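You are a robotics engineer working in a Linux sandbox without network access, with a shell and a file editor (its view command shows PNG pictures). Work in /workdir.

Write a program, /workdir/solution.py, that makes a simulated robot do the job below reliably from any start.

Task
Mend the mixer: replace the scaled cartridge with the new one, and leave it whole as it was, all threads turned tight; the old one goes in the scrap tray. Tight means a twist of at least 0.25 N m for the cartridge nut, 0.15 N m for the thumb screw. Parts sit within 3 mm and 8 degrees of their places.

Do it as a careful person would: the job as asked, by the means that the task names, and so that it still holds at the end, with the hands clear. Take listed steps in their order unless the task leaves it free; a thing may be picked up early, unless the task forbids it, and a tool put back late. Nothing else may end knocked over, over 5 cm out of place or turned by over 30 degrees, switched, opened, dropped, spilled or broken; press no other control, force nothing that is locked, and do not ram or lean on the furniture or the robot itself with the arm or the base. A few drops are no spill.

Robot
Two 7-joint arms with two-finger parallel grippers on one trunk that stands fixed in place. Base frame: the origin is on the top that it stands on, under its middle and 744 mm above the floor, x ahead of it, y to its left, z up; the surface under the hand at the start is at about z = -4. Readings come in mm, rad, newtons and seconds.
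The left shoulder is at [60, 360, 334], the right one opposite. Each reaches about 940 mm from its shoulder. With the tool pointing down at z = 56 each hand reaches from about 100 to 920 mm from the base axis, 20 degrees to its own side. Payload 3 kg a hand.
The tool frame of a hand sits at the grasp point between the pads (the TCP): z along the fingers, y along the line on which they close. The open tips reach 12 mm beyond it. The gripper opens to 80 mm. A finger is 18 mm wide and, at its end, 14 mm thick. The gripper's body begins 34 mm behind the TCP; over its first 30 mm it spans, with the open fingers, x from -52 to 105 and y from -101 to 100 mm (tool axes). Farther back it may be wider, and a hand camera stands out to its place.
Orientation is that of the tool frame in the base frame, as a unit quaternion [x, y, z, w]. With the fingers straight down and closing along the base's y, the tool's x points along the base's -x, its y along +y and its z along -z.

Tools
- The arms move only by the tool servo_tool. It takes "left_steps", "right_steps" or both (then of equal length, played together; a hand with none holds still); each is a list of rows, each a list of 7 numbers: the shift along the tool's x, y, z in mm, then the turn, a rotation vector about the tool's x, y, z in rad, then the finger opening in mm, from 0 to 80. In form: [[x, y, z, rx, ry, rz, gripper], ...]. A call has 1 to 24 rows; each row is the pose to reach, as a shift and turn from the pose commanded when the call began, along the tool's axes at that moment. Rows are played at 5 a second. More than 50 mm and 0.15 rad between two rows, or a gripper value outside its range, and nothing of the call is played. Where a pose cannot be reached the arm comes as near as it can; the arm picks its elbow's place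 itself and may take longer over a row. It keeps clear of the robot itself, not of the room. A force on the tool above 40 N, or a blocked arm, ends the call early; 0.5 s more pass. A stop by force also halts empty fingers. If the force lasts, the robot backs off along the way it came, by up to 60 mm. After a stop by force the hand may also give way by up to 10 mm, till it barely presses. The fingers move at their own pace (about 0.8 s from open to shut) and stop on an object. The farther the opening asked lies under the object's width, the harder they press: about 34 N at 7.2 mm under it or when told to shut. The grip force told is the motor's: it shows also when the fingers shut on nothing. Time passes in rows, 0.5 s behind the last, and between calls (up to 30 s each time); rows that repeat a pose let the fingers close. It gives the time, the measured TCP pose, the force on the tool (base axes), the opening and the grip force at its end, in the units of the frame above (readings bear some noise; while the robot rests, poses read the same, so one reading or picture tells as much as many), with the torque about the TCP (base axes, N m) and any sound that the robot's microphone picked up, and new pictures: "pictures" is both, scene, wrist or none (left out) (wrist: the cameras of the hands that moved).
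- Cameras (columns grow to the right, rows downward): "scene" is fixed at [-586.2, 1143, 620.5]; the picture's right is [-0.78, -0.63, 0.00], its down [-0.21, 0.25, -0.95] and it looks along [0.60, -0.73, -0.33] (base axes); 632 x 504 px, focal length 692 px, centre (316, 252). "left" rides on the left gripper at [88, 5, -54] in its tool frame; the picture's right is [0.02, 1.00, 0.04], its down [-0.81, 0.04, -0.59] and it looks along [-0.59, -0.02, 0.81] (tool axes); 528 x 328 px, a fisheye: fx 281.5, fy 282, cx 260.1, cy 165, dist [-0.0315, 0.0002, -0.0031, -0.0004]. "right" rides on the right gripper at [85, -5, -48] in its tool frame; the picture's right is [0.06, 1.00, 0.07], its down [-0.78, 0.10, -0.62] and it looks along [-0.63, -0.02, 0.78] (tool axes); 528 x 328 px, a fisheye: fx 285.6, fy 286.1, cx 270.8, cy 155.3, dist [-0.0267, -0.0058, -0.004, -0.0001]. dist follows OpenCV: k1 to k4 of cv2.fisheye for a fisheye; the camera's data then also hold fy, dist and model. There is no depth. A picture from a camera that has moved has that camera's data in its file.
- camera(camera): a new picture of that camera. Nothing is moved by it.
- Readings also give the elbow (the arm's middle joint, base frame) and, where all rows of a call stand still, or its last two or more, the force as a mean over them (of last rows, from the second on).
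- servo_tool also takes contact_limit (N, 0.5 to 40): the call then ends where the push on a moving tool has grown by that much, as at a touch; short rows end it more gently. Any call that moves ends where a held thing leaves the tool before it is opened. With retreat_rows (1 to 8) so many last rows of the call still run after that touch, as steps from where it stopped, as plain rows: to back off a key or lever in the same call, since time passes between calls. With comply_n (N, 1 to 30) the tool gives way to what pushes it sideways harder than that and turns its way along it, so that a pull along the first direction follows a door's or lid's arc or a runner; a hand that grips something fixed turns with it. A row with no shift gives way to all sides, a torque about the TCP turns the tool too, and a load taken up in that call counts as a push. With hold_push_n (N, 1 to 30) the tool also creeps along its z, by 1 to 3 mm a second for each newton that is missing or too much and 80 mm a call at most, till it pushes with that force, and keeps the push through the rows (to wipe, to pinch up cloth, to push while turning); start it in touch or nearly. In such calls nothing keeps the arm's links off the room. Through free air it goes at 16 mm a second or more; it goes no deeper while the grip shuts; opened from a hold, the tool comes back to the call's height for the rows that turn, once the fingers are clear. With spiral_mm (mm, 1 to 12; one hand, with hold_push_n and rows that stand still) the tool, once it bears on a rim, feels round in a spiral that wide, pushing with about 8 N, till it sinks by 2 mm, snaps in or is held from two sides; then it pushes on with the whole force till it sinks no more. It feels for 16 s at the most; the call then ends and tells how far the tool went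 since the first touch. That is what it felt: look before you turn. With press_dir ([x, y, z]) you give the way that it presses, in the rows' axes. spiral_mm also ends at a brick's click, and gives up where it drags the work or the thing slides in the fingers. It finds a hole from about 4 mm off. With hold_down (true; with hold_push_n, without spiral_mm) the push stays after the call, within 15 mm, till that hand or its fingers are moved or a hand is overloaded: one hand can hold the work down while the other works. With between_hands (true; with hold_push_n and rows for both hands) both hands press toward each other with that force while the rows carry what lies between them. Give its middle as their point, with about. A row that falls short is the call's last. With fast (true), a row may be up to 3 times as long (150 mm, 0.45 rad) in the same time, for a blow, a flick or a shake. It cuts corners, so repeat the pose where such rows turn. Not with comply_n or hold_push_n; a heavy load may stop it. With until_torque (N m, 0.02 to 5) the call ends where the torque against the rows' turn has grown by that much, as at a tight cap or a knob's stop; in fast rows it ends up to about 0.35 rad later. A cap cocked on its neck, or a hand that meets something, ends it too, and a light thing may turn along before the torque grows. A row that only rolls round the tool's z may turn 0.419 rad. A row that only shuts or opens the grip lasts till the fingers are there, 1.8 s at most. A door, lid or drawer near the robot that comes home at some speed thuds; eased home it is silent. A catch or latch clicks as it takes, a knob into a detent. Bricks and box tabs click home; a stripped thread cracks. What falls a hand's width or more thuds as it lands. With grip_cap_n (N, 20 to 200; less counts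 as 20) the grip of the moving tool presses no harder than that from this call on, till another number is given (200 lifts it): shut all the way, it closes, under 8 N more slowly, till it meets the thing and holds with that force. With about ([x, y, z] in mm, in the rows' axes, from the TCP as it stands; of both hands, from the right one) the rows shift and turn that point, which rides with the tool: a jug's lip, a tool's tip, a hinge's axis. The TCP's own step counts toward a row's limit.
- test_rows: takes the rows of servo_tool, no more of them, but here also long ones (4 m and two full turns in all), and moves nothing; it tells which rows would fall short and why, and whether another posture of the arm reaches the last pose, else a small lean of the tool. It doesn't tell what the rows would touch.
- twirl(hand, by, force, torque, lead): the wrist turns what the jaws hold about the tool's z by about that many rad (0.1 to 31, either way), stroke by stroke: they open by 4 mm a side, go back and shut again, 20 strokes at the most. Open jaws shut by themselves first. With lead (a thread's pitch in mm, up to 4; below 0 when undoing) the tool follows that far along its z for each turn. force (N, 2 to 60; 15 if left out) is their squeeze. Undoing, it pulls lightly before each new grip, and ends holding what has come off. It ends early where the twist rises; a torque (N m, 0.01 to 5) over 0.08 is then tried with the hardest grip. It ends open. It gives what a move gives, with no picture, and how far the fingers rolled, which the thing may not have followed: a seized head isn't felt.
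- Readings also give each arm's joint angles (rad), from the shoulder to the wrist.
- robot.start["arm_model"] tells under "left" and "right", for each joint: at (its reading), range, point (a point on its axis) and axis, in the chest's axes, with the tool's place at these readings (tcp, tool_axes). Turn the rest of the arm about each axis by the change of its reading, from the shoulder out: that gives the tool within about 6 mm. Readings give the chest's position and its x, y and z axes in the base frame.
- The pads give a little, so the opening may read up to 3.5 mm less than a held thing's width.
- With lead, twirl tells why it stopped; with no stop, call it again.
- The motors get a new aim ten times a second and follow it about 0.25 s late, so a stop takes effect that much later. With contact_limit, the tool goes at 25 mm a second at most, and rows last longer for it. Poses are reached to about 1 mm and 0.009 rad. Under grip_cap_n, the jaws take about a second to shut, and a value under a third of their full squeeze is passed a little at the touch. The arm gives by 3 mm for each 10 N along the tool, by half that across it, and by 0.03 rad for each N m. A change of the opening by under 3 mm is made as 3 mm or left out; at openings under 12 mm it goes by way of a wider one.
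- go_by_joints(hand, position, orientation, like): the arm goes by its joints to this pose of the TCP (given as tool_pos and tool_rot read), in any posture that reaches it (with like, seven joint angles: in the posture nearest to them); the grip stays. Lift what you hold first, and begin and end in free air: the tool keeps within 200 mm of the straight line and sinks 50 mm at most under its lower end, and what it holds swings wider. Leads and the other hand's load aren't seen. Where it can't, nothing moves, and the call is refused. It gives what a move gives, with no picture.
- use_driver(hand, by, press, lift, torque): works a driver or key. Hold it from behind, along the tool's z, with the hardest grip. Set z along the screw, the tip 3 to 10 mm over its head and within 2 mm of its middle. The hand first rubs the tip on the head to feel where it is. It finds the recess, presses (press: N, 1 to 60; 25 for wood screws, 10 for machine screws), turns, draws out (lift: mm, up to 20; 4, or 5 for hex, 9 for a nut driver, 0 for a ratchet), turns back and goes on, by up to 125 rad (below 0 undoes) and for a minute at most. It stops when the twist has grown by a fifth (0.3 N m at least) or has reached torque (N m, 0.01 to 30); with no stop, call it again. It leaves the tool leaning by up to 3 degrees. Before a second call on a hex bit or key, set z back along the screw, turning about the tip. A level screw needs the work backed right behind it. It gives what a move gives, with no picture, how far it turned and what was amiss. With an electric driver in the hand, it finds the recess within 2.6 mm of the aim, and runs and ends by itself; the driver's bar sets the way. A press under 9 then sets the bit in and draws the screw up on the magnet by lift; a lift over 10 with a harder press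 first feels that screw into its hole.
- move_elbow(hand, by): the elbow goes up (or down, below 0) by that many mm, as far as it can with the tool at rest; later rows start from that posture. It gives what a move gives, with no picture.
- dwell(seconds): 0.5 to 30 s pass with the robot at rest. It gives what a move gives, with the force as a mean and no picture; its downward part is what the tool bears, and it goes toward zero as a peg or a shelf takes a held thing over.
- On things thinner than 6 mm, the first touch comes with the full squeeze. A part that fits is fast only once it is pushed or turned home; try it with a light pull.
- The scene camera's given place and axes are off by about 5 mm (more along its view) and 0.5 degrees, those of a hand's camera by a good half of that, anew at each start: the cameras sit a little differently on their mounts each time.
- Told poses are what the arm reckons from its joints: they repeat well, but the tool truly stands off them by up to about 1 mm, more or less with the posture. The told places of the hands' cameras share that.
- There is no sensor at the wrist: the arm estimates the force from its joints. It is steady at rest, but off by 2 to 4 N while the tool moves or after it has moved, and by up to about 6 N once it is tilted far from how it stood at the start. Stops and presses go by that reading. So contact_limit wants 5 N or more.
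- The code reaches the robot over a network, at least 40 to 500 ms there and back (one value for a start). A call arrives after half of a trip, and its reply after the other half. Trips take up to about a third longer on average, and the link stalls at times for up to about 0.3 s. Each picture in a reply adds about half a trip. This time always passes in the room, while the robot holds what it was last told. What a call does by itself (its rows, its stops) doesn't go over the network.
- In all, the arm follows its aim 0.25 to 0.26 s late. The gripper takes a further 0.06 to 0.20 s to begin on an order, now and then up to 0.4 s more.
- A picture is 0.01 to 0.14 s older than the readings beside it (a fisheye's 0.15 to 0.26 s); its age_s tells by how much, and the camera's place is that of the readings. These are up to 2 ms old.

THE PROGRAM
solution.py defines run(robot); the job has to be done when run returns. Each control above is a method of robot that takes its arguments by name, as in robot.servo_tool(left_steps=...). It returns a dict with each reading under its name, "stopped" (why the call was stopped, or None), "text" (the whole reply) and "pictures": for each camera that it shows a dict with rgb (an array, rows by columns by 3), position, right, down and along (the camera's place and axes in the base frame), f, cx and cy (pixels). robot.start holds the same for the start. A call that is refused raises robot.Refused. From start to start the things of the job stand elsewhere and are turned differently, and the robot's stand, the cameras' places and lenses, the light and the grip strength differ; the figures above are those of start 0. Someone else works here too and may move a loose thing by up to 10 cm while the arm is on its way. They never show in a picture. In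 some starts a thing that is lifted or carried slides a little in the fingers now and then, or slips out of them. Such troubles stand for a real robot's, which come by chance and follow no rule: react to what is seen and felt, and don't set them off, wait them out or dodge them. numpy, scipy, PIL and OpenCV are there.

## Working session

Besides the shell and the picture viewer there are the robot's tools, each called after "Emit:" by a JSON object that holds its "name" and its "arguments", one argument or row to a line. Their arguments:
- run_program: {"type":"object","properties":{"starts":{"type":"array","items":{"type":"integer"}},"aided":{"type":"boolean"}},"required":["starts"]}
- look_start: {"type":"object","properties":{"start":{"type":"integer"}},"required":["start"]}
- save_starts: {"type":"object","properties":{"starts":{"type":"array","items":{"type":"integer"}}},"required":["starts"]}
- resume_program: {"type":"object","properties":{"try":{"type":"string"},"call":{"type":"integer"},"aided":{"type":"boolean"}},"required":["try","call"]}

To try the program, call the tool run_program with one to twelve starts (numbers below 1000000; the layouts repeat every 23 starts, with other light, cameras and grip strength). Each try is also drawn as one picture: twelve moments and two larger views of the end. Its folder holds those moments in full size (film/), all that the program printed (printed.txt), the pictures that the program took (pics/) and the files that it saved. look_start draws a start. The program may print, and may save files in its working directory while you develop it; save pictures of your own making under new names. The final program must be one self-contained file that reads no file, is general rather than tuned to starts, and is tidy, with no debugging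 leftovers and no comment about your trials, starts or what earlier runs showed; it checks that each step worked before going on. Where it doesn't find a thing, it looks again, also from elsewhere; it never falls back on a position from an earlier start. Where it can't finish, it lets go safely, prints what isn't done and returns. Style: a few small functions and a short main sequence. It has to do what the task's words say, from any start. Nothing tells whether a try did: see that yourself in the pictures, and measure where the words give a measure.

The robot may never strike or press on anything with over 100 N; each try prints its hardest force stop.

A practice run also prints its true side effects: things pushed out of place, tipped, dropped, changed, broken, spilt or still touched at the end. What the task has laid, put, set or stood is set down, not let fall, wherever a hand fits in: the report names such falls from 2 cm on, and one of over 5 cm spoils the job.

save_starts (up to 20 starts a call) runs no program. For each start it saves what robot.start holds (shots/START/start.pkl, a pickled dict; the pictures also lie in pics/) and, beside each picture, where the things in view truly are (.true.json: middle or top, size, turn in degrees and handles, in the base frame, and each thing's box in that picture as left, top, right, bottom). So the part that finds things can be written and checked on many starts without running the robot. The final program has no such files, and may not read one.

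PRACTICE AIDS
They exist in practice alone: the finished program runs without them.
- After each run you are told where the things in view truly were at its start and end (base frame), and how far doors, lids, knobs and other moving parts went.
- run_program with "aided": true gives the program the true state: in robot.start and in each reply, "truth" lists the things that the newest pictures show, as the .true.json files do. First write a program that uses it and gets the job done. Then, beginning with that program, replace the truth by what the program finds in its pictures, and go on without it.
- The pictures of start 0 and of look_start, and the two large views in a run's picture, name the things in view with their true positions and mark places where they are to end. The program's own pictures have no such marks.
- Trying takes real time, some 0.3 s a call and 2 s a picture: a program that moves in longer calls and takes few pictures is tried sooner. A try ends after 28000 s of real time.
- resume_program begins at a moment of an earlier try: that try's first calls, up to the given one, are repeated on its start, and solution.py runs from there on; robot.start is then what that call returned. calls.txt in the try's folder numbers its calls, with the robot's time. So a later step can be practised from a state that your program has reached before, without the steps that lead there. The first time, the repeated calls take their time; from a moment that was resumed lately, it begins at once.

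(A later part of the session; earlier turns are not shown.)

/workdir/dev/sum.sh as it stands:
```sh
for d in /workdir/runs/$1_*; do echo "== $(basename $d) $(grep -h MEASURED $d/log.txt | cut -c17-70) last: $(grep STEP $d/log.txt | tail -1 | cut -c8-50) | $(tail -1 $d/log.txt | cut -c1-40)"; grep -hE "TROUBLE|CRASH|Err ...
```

Emit:
{"name": "run_program", "arguments": {
  "starts": [115,116,119,121,122,124,125,128,130,131,136,126],
  "aided": true
}}

```text
start 115: the program ran to its end; ended at 820 s after 499 calls; force stops 0; side effects: mt dome on the floor; picture: runs/045_start115/film.png
truly, at the start (base frame, mm): new cartridge middle [28.0, 95.0, 38.0], turned 131.0 degrees; mixer handle middle [108.0, 166.0, 138.0], turned -93.0 degrees; tap shroud middle [140.0, 164.0, 115.0], turned -93.0 degrees; scrap top [162.0, -64.0, 0.0], turned -108.0 degrees; leaflet middle [363.0, 435.0, 120.0], turned -81.0 degrees; screw rest middle [201.0, 397.0, 6.0], turned -104.0 degrees
truly, at the end (base frame, mm): new cartridge middle [191.0, 67.0, 13.0], turned 170.0 degrees; limiter ring middle [320.0, -23.0, 0.0], turned -93.0 degrees; mixer handle middle [294.0, 76.0, 6.0], turned -89.0 degrees; cartridge nut middle [424.0, 84.0, 5.0], turned -133.0 degrees; tap shroud middle [515.0, -592.0, -732.0], turned -161.0 degrees; thumb screw middle [326.0, 77.0, 15.0], turned -117.0 degrees; scaled cartridge middle [162.0, -68.0, 42.0], turned -24.0 degrees; scrap top [162.0, -64.0, 0.0], turned -108.0 degrees; scrap tray middle [162.0, -64.0, 12.0], turned -108.0 degrees; screw rest middle [201.0, 397.0, 6.0], turned -104.0 degrees; leaflet middle [363.0, 435.0, 120.0], turned -81.0 degrees

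start 116: the program ran to its end; ended at 766 s after 757 calls; force stops 0; side effects: mt old was dropped, not set down; picture: runs/045_start116/film.png
truly, at the start (base frame, mm): new cartridge middle [163.0, 251.0, 35.0], turned 145.0 degrees; mixer handle middle [133.0, 119.0, 131.0], turned -97.0 degrees; tap shroud middle [164.0, 116.0, 110.0], turned -97.0 degrees; thumb screw middle [164.0, 116.0, 141.0], turned -140.0 degrees; scrap top [177.0, -104.0, -2.0], turned -95.0 degrees; leaflet middle [494.0, 370.0, 118.0], turned -109.0 degrees
truly, at the end (base frame, mm): new cartridge middle [448.0, -65.0, 35.0], turned 7.0 degrees; limiter ring middle [448.0, 33.0, -1.0], turned -99.0 degrees; mixer handle middle [317.0, 47.0, 4.0], turned -96.0 degrees; cartridge nut middle [337.0, -160.0, 3.0], turned 118.0 degrees; tap shroud middle [344.0, -56.0, 6.0], turned -97.0 degrees; thumb screw middle [348.0, 44.0, 12.0], turned -164.0 degrees; scaled cartridge middle [515.0, 156.0, 11.0], turned 153.0 degrees; scrap tray middle [177.0, -104.0, 9.0], turned -95.0 degrees; leaflet middle [494.0, 370.0, 118.0], turned -109.0 degrees

start 119: the program ran to its end; ended at 852 s after 569 calls; force stops 0; side effects: none; picture: runs/045_start119/film.png
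truly, at the start (base frame, mm): new cartridge middle [210.0, 326.0, 35.0], turned -53.0 degrees; mixer handle middle [115.0, 209.0, 139.0], turned -85.0 degrees; tap shroud middle [149.0, 212.0, 116.0], turned -85.0 degrees; thumb screw middle [149.0, 212.0, 150.0], turned 82.0 degrees; scrap top [188.0, 10.0, -5.0], turned -92.0 degrees; leaflet middle [433.0, 516.0, 123.0], turned -78.0 degrees; screw rest middle [137.0, 461.0, 1.0], turned 123.0 degrees
truly, at the end (base frame, mm): new cartridge middle [219.0, 174.0, 9.0], turned -22.0 degrees; mixer handle middle [314.0, 142.0, 1.0], turned -86.0 degrees; cartridge nut middle [352.0, -59.0, 1.0], turned -159.0 degrees; tap shroud middle [364.0, 45.0, 3.0], turned -109.0 degrees; thumb screw middle [349.0, 145.0, 10.0], turned 51.0 degrees; scaled cartridge middle [186.0, 8.0, 39.0], turned -62.0 degrees; scrap top [188.0, 10.0, -5.0], turned -92.0 degrees; scrap tray middle [188.0, 10.0, 7.0], turned -92.0 degrees; screw rest middle [137.0, 461.0, 1.0], turned 123.0 degrees; leaflet middle [433.0, 516.0, 123.0], turned -78.0 degrees

start 121: the program ran to its end; ended at 441 s after 284 calls; force stops 0; side effects: none; picture: runs/045_start121/film.png
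truly, at the start (base frame, mm): new cartridge middle [238.0, 345.0, 40.0], turned -42.0 degrees; mixer handle middle [167.0, 172.0, 149.0], turned -99.0 degrees; tap shroud middle [202.0, 166.0, 124.0], turned -99.0 degrees; thumb screw middle [202.0, 166.0, 159.0], turned 2.0 degrees; scrap top [195.0, -67.0, -2.0], turned -90.0 degrees; leaflet middle [442.0, 346.0, 118.0], turned -99.0 degrees; screw rest middle [227.0, 427.0, 5.0], turned -72.0 degrees
truly, at the end (base frame, mm): new cartridge middle [238.0, 345.0, 40.0], turned -42.0 degrees; mixer handle middle [329.0, 17.0, 5.0], turned -99.0 degrees; cartridge nut middle [475.0, -104.0, 4.0], turned -133.0 degrees; tap shroud middle [371.0, -92.0, 7.0], turned -99.0 degrees; thumb screw middle [364.0, 11.0, 15.0], turned -28.0 degrees; scaled cartridge middle [202.0, 169.0, 132.0], turned -87.0 degrees; scrap top [195.0, -67.0, -2.0], turned -90.0 degrees; scrap tray middle [195.0, -67.0, 8.0], turned -90.0 degrees; leaflet middle [442.0, 346.0, 118.0], turned -99.0 degrees; screw rest middle [227.0, 427.0, 5.0], turned -72.0 degrees

start 122: the program ran to its end; ended at 1155 s after 952 calls; force stops 0; side effects: none; picture: runs/045_start122/film.png
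truly, at the start (base frame, mm): new cartridge middle [26.0, 201.0, 40.0], turned 26.0 degrees; mixer handle middle [132.0, 98.0, 150.0], turned -104.0 degrees; tap shroud middle [167.0, 90.0, 125.0], turned -104.0 degrees; thumb screw middle [167.0, 90.0, 160.0], turned 38.0 degrees; scrap top [145.0, -144.0, -2.0], turned -104.0 degrees; leaflet middle [483.0, 373.0, 135.0], turned -91.0 degrees; screw rest middle [293.0, 388.0, 5.0], turned 69.0 degrees
truly, at the end (base frame, mm): new cartridge middle [167.0, 90.0, 109.0], turned 76.0 degrees; mixer handle middle [132.0, 99.0, 150.0], turned -104.0 degrees; tap shroud middle [167.0, 90.0, 126.0], turned -104.0 degrees; thumb screw middle [167.0, 90.0, 160.0], turned -131.0 degrees; scaled cartridge middle [144.0, -144.0, 44.0], turned -35.0 degrees; scrap top [145.0, -144.0, -2.0], turned -104.0 degrees; scrap tray middle [145.0, -144.0, 10.0], turned -104.0 degrees

start 124: the program ran to its end; ended at 933 s after 606 calls; force stops 1, the hardest at 40 N; side effects: none; picture: runs/045_start124/film.png
truly, at the start (base frame, mm): new cartridge middle [149.0, 230.0, 36.0], turned -137.0 degrees; mixer handle middle [141.0, 92.0, 131.0], turned -90.0 degrees; tap shroud middle [173.0, 92.0, 110.0], turned -90.0 degrees; thumb screw middle [173.0, 92.0, 142.0], turned 39.0 degrees; scrap top [203.0, -118.0, -1.0], turned -103.0 degrees; leaflet middle [420.0, 367.0, 117.0], turned -109.0 degrees; screw rest middle [207.0, 318.0, 19.0], turned 164.0 degrees
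truly, at the end (base frame, mm): new cartridge middle [173.0, 92.0, 96.0], turned 87.0 degrees; mixer handle middle [141.0, 93.0, 133.0], turned -92.0 degrees; tap shroud middle [173.0, 92.0, 112.0], turned -56.0 degrees; thumb screw middle [173.0, 92.0, 141.0], turned -59.0 degrees; scaled cartridge middle [203.0, -119.0, 39.0], turned -10.0 degrees; scrap top [203.0, -118.0, -1.0], turned -103.0 degrees; scrap tray middle [203.0, -118.0, 10.0], turned -103.0 degrees

start 125: the program ran to its end; ended at 869 s after 523 calls; force stops 0; side effects: none; picture: runs/045_start125/film.png
truly, at the start (base frame, mm): new cartridge middle [172.0, 165.0, 41.0], turned 127.0 degrees; mixer handle middle [156.0, -1.0, 146.0], turned -91.0 degrees; tap shroud middle [191.0, -2.0, 123.0], turned -91.0 degrees; scrap top [227.0, -224.0, 0.0], turned -105.0 degrees; leaflet middle [532.0, 179.0, 121.0], turned -87.0 degrees; scrap tray middle [227.0, -224.0, 10.0], turned -105.0 degrees
truly, at the end (base frame, mm): mixer handle middle [155.0, -1.0, 148.0], turned -91.0 degrees; tap shroud middle [191.0, -2.0, 124.0], turned -91.0 degrees; thumb screw middle [191.0, -2.0, 157.0], turned 3.0 degrees; scaled cartridge middle [228.0, -227.0, 44.0], turned -34.0 degrees; scrap tray middle [227.0, -224.0, 10.0], turned -105.0 degrees

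start 128: the program ran to its end; ended at 216 s after 147 calls; force stops 0; side effects: none; picture: runs/045_start128/film.png
truly, at the start (base frame, mm): new cartridge middle [132.0, 188.0, 37.0], turned 134.0 degrees; mixer handle middle [144.0, -2.0, 134.0], turned -96.0 degrees; tap shroud middle [176.0, -5.0, 112.0], turned -96.0 degrees; thumb screw middle [176.0, -5.0, 144.0], turned 103.0 degrees; scrap top [183.0, -233.0, 0.0], turned -105.0 degrees; leaflet middle [461.0, 359.0, 130.0], turned -90.0 degrees; screw rest middle [245.0, 320.0, 6.0], turned -52.0 degrees
truly, at the end (base frame, mm): new cartridge middle [132.0, 188.0, 37.0], turned 134.0 degrees; mixer handle middle [119.0, 104.0, 14.0], turned 50.0 degrees; tap shroud middle [176.0, -5.0, 112.0], turned -96.0 degrees; thumb screw middle [142.0, 80.0, 12.0], turned 90.0 degrees; scaled cartridge middle [176.0, -5.0, 98.0], turned -96.0 degrees; scrap top [183.0, -233.0, 0.0], turned -105.0 degrees; scrap tray middle [183.0, -233.0, 11.0], turned -105.0 degrees; screw rest middle [245.0, 320.0, 6.0], turned -52.0 degrees

start 130: the program ran to its end; ended at 2017 s after 1471 calls; force stops 0; side effects: none; picture: runs/045_start130/film.png
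truly, at the start (base frame, mm): new cartridge middle [236.0, 287.0, 37.0], turned -3.0 degrees; mixer handle middle [152.0, 108.0, 144.0], turned -92.0 degrees; tap shroud middle [187.0, 107.0, 120.0], turned -92.0 degrees; thumb screw middle [187.0, 107.0, 156.0], turned -86.0 degrees; scrap top [209.0, -114.0, -5.0], turned -79.0 degrees; leaflet middle [472.0, 389.0, 127.0], turned -104.0 degrees; screw rest middle [164.0, 433.0, 2.0], turned -81.0 degrees
truly, at the end (base frame, mm): new cartridge middle [188.0, 107.0, 104.0], turned -92.0 degrees; mixer handle middle [152.0, 108.0, 145.0], turned -92.0 degrees; tap shroud middle [187.0, 107.0, 121.0], turned -92.0 degrees; thumb screw middle [187.0, 107.0, 155.0], turned 69.0 degrees; scaled cartridge middle [210.0, -115.0, 41.0], turned -4.0 degrees; scrap top [209.0, -114.0, -5.0], turned -79.0 degrees; scrap tray middle [209.0, -114.0, 6.0], turned -79.0 degrees

start 131: the program ran to its end; ended at 513 s after 366 calls; force stops 0; side effects: none; picture: runs/045_start131/film.png
truly, at the start (base frame, mm): new cartridge middle [96.0, 155.0, 37.0], turned 40.0 degrees; mixer handle middle [142.0, 102.0, 146.0], turned -104.0 degrees; tap shroud middle [177.0, 93.0, 122.0], turned -104.0 degrees; thumb screw middle [177.0, 93.0, 159.0], turned -84.0 degrees; scrap top [126.0, -152.0, -5.0], turned -124.0 degrees; leaflet middle [524.0, 403.0, 121.0], turned -108.0 degrees
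truly, at the end (base frame, mm): new cartridge middle [96.0, 155.0, 37.0], turned 40.0 degrees; limiter ring middle [297.0, -128.0, -4.0], turned -104.0 degrees; mixer handle middle [342.0, 74.0, 2.0], turned -104.0 degrees; cartridge nut middle [453.0, -4.0, 1.0], turned -7.0 degrees; tap shroud middle [354.0, -36.0, 4.0], turned -104.0 degrees; thumb screw middle [378.0, 65.0, 11.0], turned 15.0 degrees; scaled cartridge middle [126.0, -154.0, 41.0], turned -36.0 degrees; scrap top [126.0, -152.0, -5.0], turned -124.0 degrees; screw rest middle [217.0, 347.0, 2.0], turned -65.0 degrees; scrap tray middle [126.0, -152.0, 5.0], turned -124.0 degrees

start 136: the program ran to its end; ended at 987 s after 541 calls; force stops 2, the hardest at 44 N; side effects: none; picture: runs/045_start136/film.png
truly, at the start (base frame, mm): new cartridge middle [194.0, 188.0, 34.0], turned 58.0 degrees; mixer handle middle [100.0, 149.0, 130.0], turned -86.0 degrees; tap shroud middle [131.0, 151.0, 108.0], turned -86.0 degrees; thumb screw middle [131.0, 151.0, 138.0], turned -86.0 degrees; scrap top [174.0, -83.0, -2.0], turned -83.0 degrees; leaflet middle [320.0, 477.0, 127.0], turned -89.0 degrees
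truly, at the end (base frame, mm): new cartridge middle [131.0, 151.0, 94.0], turned 94.0 degrees; mixer handle middle [100.0, 149.0, 130.0], turned -87.0 degrees; tap shroud middle [131.0, 151.0, 109.0], turned -97.0 degrees; thumb screw middle [131.0, 151.0, 138.0], turned 65.0 degrees; scaled cartridge middle [174.0, -84.0, 38.0], turned 18.0 degrees; scrap tray middle [174.0, -83.0, 9.0], turned -83.0 degrees

start 126: the program ran to its end; ended at 1794 s after 1287 calls; force stops 0; side effects: mt old was dropped, not set down; picture: runs/045_start126/film.png
truly, at the start (base frame, mm): new cartridge middle [338.0, 270.0, 33.0], turned -133.0 degrees; mixer handle middle [116.0, 191.0, 132.0], turned -84.0 degrees; tap shroud middle [149.0, 194.0, 110.0], turned -84.0 degrees; thumb screw middle [149.0, 194.0, 143.0], turned -149.0 degrees; scrap top [207.0, -19.0, -5.0], turned -103.0 degrees; leaflet middle [387.0, 569.0, 135.0], turned -79.0 degrees
truly, at the end (base frame, mm): new cartridge middle [149.0, 195.0, 95.0], turned -84.0 degrees; mixer handle middle [116.0, 191.0, 133.0], turned -85.0 degrees; tap shroud middle [149.0, 194.0, 111.0], turned -83.0 degrees; scaled cartridge middle [181.0, 21.0, 18.0], turned -173.0 degrees; scrap top [205.0, -18.0, -5.0], turned -102.0 degrees; scrap tray middle [205.0, -18.0, 5.0], turned -102.0 degrees
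```

```bash
cd /workdir; N=7 W=150 bash dev/sum.sh 045 | grep -v "FELL found"
```

```text
== 045_start115 [140.5 164.5] table -3.7 scale 0.970 lever -93.0 mount last: STEP 10 withdraw new cartridge call 496 |   819  END
  261     INJECT shroud row 14 of 24 at [160.4 143.6 175.9]
  310    TROUBLE in search it is not in sight [250.4 175.6 383.1 0.00 0.50] open 80.0 call 174 
  583    STOP stopped in row 4 (right hand): the held thing left the tool; the commanded pose is now the measured one
  622     TRUE FELL new cartridge [191.0, 67.0, 13.0] yaw 170.0 tilt 90 [-6.0, 32.0]
  665      TRUE FELL new cartridge [191.0, 67.0, 13.0] yaw 170.0 tilt 90 [-6.0, 32.0]
== 045_start116 [164.1 115.6] table -5.4 scale 0.945 lever -96.0 mount last: STEP 10 withdraw new cartridge call 754 |   765  END
  382     INJECT scaled cartridge row 17 of 24 at [184.6 54.3 180.0]
  426     TRUE FELL scaled cartridge [515.0, 156.0, 11.0] yaw 153.0 tilt 90 [-12.0, 34.0]
  468      TRUE FELL scaled cartridge [515.0, 156.0, 11.0] yaw 153.0 tilt 90 [-12.0, 34.0]
  488        TROUBLE in approach no way to reach it [160.4 -67.5 137.7 0.80 0.50] open 53.0 call 298 
== 045_start119 [149.0 211.8] table -8.7 scale 1.021 lever -85.5 mount last: STEP 10 withdraw new cartridge call 566 |   852  END
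  591      INJECT new cartridge row 18 of 24 at [281.3 265.0 189.3]
  640     TRUE FELL new cartridge [219.0, 174.0, 9.0] yaw -22.0 tilt 90 [-15.0, 33.0]
  686      TRUE FELL new cartridge [219.0, 174.0, 9.0] yaw -22.0 tilt 90 [-15.0, 33.0]
  709        TROUBLE in approach no way to reach it [264.5 140.6 131.1 -0.80 0.50] open 55.1 call 469 
== 045_start121 [202.3 167.2] table -4.6 scale 1.058 lever -99.0 mount last: STEP 9 withdraw scaled cartridge call 281 |   441  END
  373     INJECT scaled cartridge row 14 of 24 at [202.3 167.2 199.6]
  407     TROUBLE in straddle the fingers met something [202.8 167.6 144.8 1.80 -0.19] open 43.6 call 259 
  422     TROUBLE in straddle the fingers met something [202.7 166.7 144.7 1.79 -0.15] open 43.6 call 269 
  437     TROUBLE in straddle the fingers met something [202.2 167.6 144.6 1.80 -0.18] open 43.6 call 279 
  441  PRINT Not done: scrap scaled cartridge, refit new cartridge, refit cartridge nut, tighten cartridge nut, refit limiter ring, refit shroud, refi
== 045_start122 [166.9 89.7] table -5.8 scale 1.070 lever -103.5 mount last: STEP 16 scrap scaled cartridge call 946 |  1155  END
  501    INJECT new cartridge row 18 of 24 at [308.5 -137.5 218.6]
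  543     TRUE FELL new cartridge [341.0, -184.0, 13.0] yaw 33.0 tilt 90 [-9.0, 35.0]
  577      TRUE FELL new cartridge [341.0, -184.0, 13.0] yaw 33.0 tilt 90 [-9.0, 35.0]
  642    STOP stopped in row 11 (right hand): the held thing left the tool; the commanded pose is now the measured one
== 045_start124 [173.3 92.0] table -4.6 scale 0.948 lever -90.5 mount  last: STEP 16 scrap scaled cartridge call 600 |   932  END
   41     STOP stopped in row 13 (right hand): the force on the tool passed its limit at 40 N (the readings are from after the stop); t
  344     INJECT scaled cartridge row 13 of 24 at [173.3 92.0 181.2]
  778   STOP stopped in row 2 (right hand): it sank and bears again, or is held from two sides; the commanded pose is now the measure
== 045_start125 [190.9 -1.73] table -3.9 scale 1.043 lever -91.0 mount last: STEP 16 scrap scaled cartridge call 518 |   869  END
== 045_start126 [149.3 194.1] table -8.5 scale 0.977 lever -84.0 mount last: STEP 17 withdraw scaled cartridge call 1284 |  1794  END
  230     INJECT limiter ring row 9 of 24 at [149.3 194.1 160.9]
  265     STOP stopped in row 8 (right hand): the held thing left the tool; the commanded pose is now the measured one
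  265     TROUBLE in lower the held thing left the tool [439.6 140.0 14.2 2.00 -0.00] open 20.6 call 167 
  298     TRUE FELL limiter ring [440.0, 142.0, -5.0] yaw -79.0 tilt 0 [-9.0, 0.0]
  452     INJECT scaled cartridge row 20 of 24 at [207.0 -19.0 182.1]
== 045_start128 [174.9 -4.22] table -2.9 scale 0.949 lever -95.5 mount last: STEP 4 withdraw handle call 144 |   216  END
  176     STOP stopped in row 11 (right hand): the held thing left the tool; the commanded pose is now the measured one
  195     TROUBLE in shut_on the fingers did not find the part [174.9 -4.22 138.7 2.55 0.00] open 14.9 call 130 
  204     TROUBLE in shut_on the fingers did not find the part [174.9 -4.22 138.7 2.55 0.00] open 14.9 call 136 
  212     TROUBLE in shut_on the fingers did not find the part [174.9 -4.22 138.7 2.55 0.00] open 14.9 call 142 
  216  PRINT Not done: take_off handle, take_off shroud, take_off limiter ring, unscrew cartridge nut, take_off cartridge nut, scrap scaled cartridge,
== 045_start130 [186.9 107.3] table -8.0 scale 1.056 lever -91.5 mount last: STEP 16 scrap scaled cartridge call 1466 |  2016  END
  344     INJECT scaled cartridge row 15 of 24 at [191.6 93.7 195.8]
  385     TRUE FELL scaled cartridge [281.0, 158.0, 10.0] yaw -65.0 tilt 90 [-10.0, 30.0]
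  430      TRUE FELL scaled cartridge [281.0, 158.0, 10.0] yaw -65.0 tilt 90 [-10.0, 30.0]
  520      TRUE FELL scaled cartridge [455.0, -96.0, 10.0] yaw -144.0 tilt 90 [-16.0, 35.0]
== 045_start131 [176.8 92.9] table -8.8 scale 1.078 lever -104.5 mount last: STEP 10 withdraw new cartridge call 363 |   512  END
  444       TROUBLE in approach no way to reach it [144.3 130.1 205.8 -0.40 0.50] open 44.3 call 265  row 13, 14, 15, 16, 17, 18, 19, 20, 21, 22, 23 (
  460       TROUBLE in approach no way to reach it [142.6 130.2 195.8 -0.40 0.50] open 44.0 call 297  row 13, 14, 15, 16, 17, 18, 19, 20, 21, 22, 23 (
  479       TROUBLE in approach no way to reach it [142.9 130.3 195.8 -0.40 0.50] open 44.0 call 329  row 13, 14, 15, 16, 17, 18, 19, 20, 21, 22, 23 (
  499       TROUBLE in approach no way to reach it [142.5 130.3 195.8 -0.40 0.50] open 44.0 call 361  row 13, 14, 15, 16, 17, 18, 19, 20, 21, 22, 23 (
  512  PRINT Not done: refit new cartridge, refit cartridge nut, tighten cartridge nut, refit limiter ring, refit shroud, refit handle, tighten thumb 
== 045_start136 [130.8 151.0] table -6.2 scale 0.931 lever -86.0 mount last: STEP 16 scrap scaled cartridge call 536 |   986  END
   54     STOP stopped in row 14 (right hand): the force on the tool passed its limit at 40 N (the readings are from after the stop); t
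  697     STOP stopped in row 18 (right hand): the force on the tool passed its limit at 44 N (the readings are from after the stop); t
  738      TRUE FELL shroud [273.0, 48.0, 5.0] yaw -108.0 tilt 0 [-6.0, 16.0]
```

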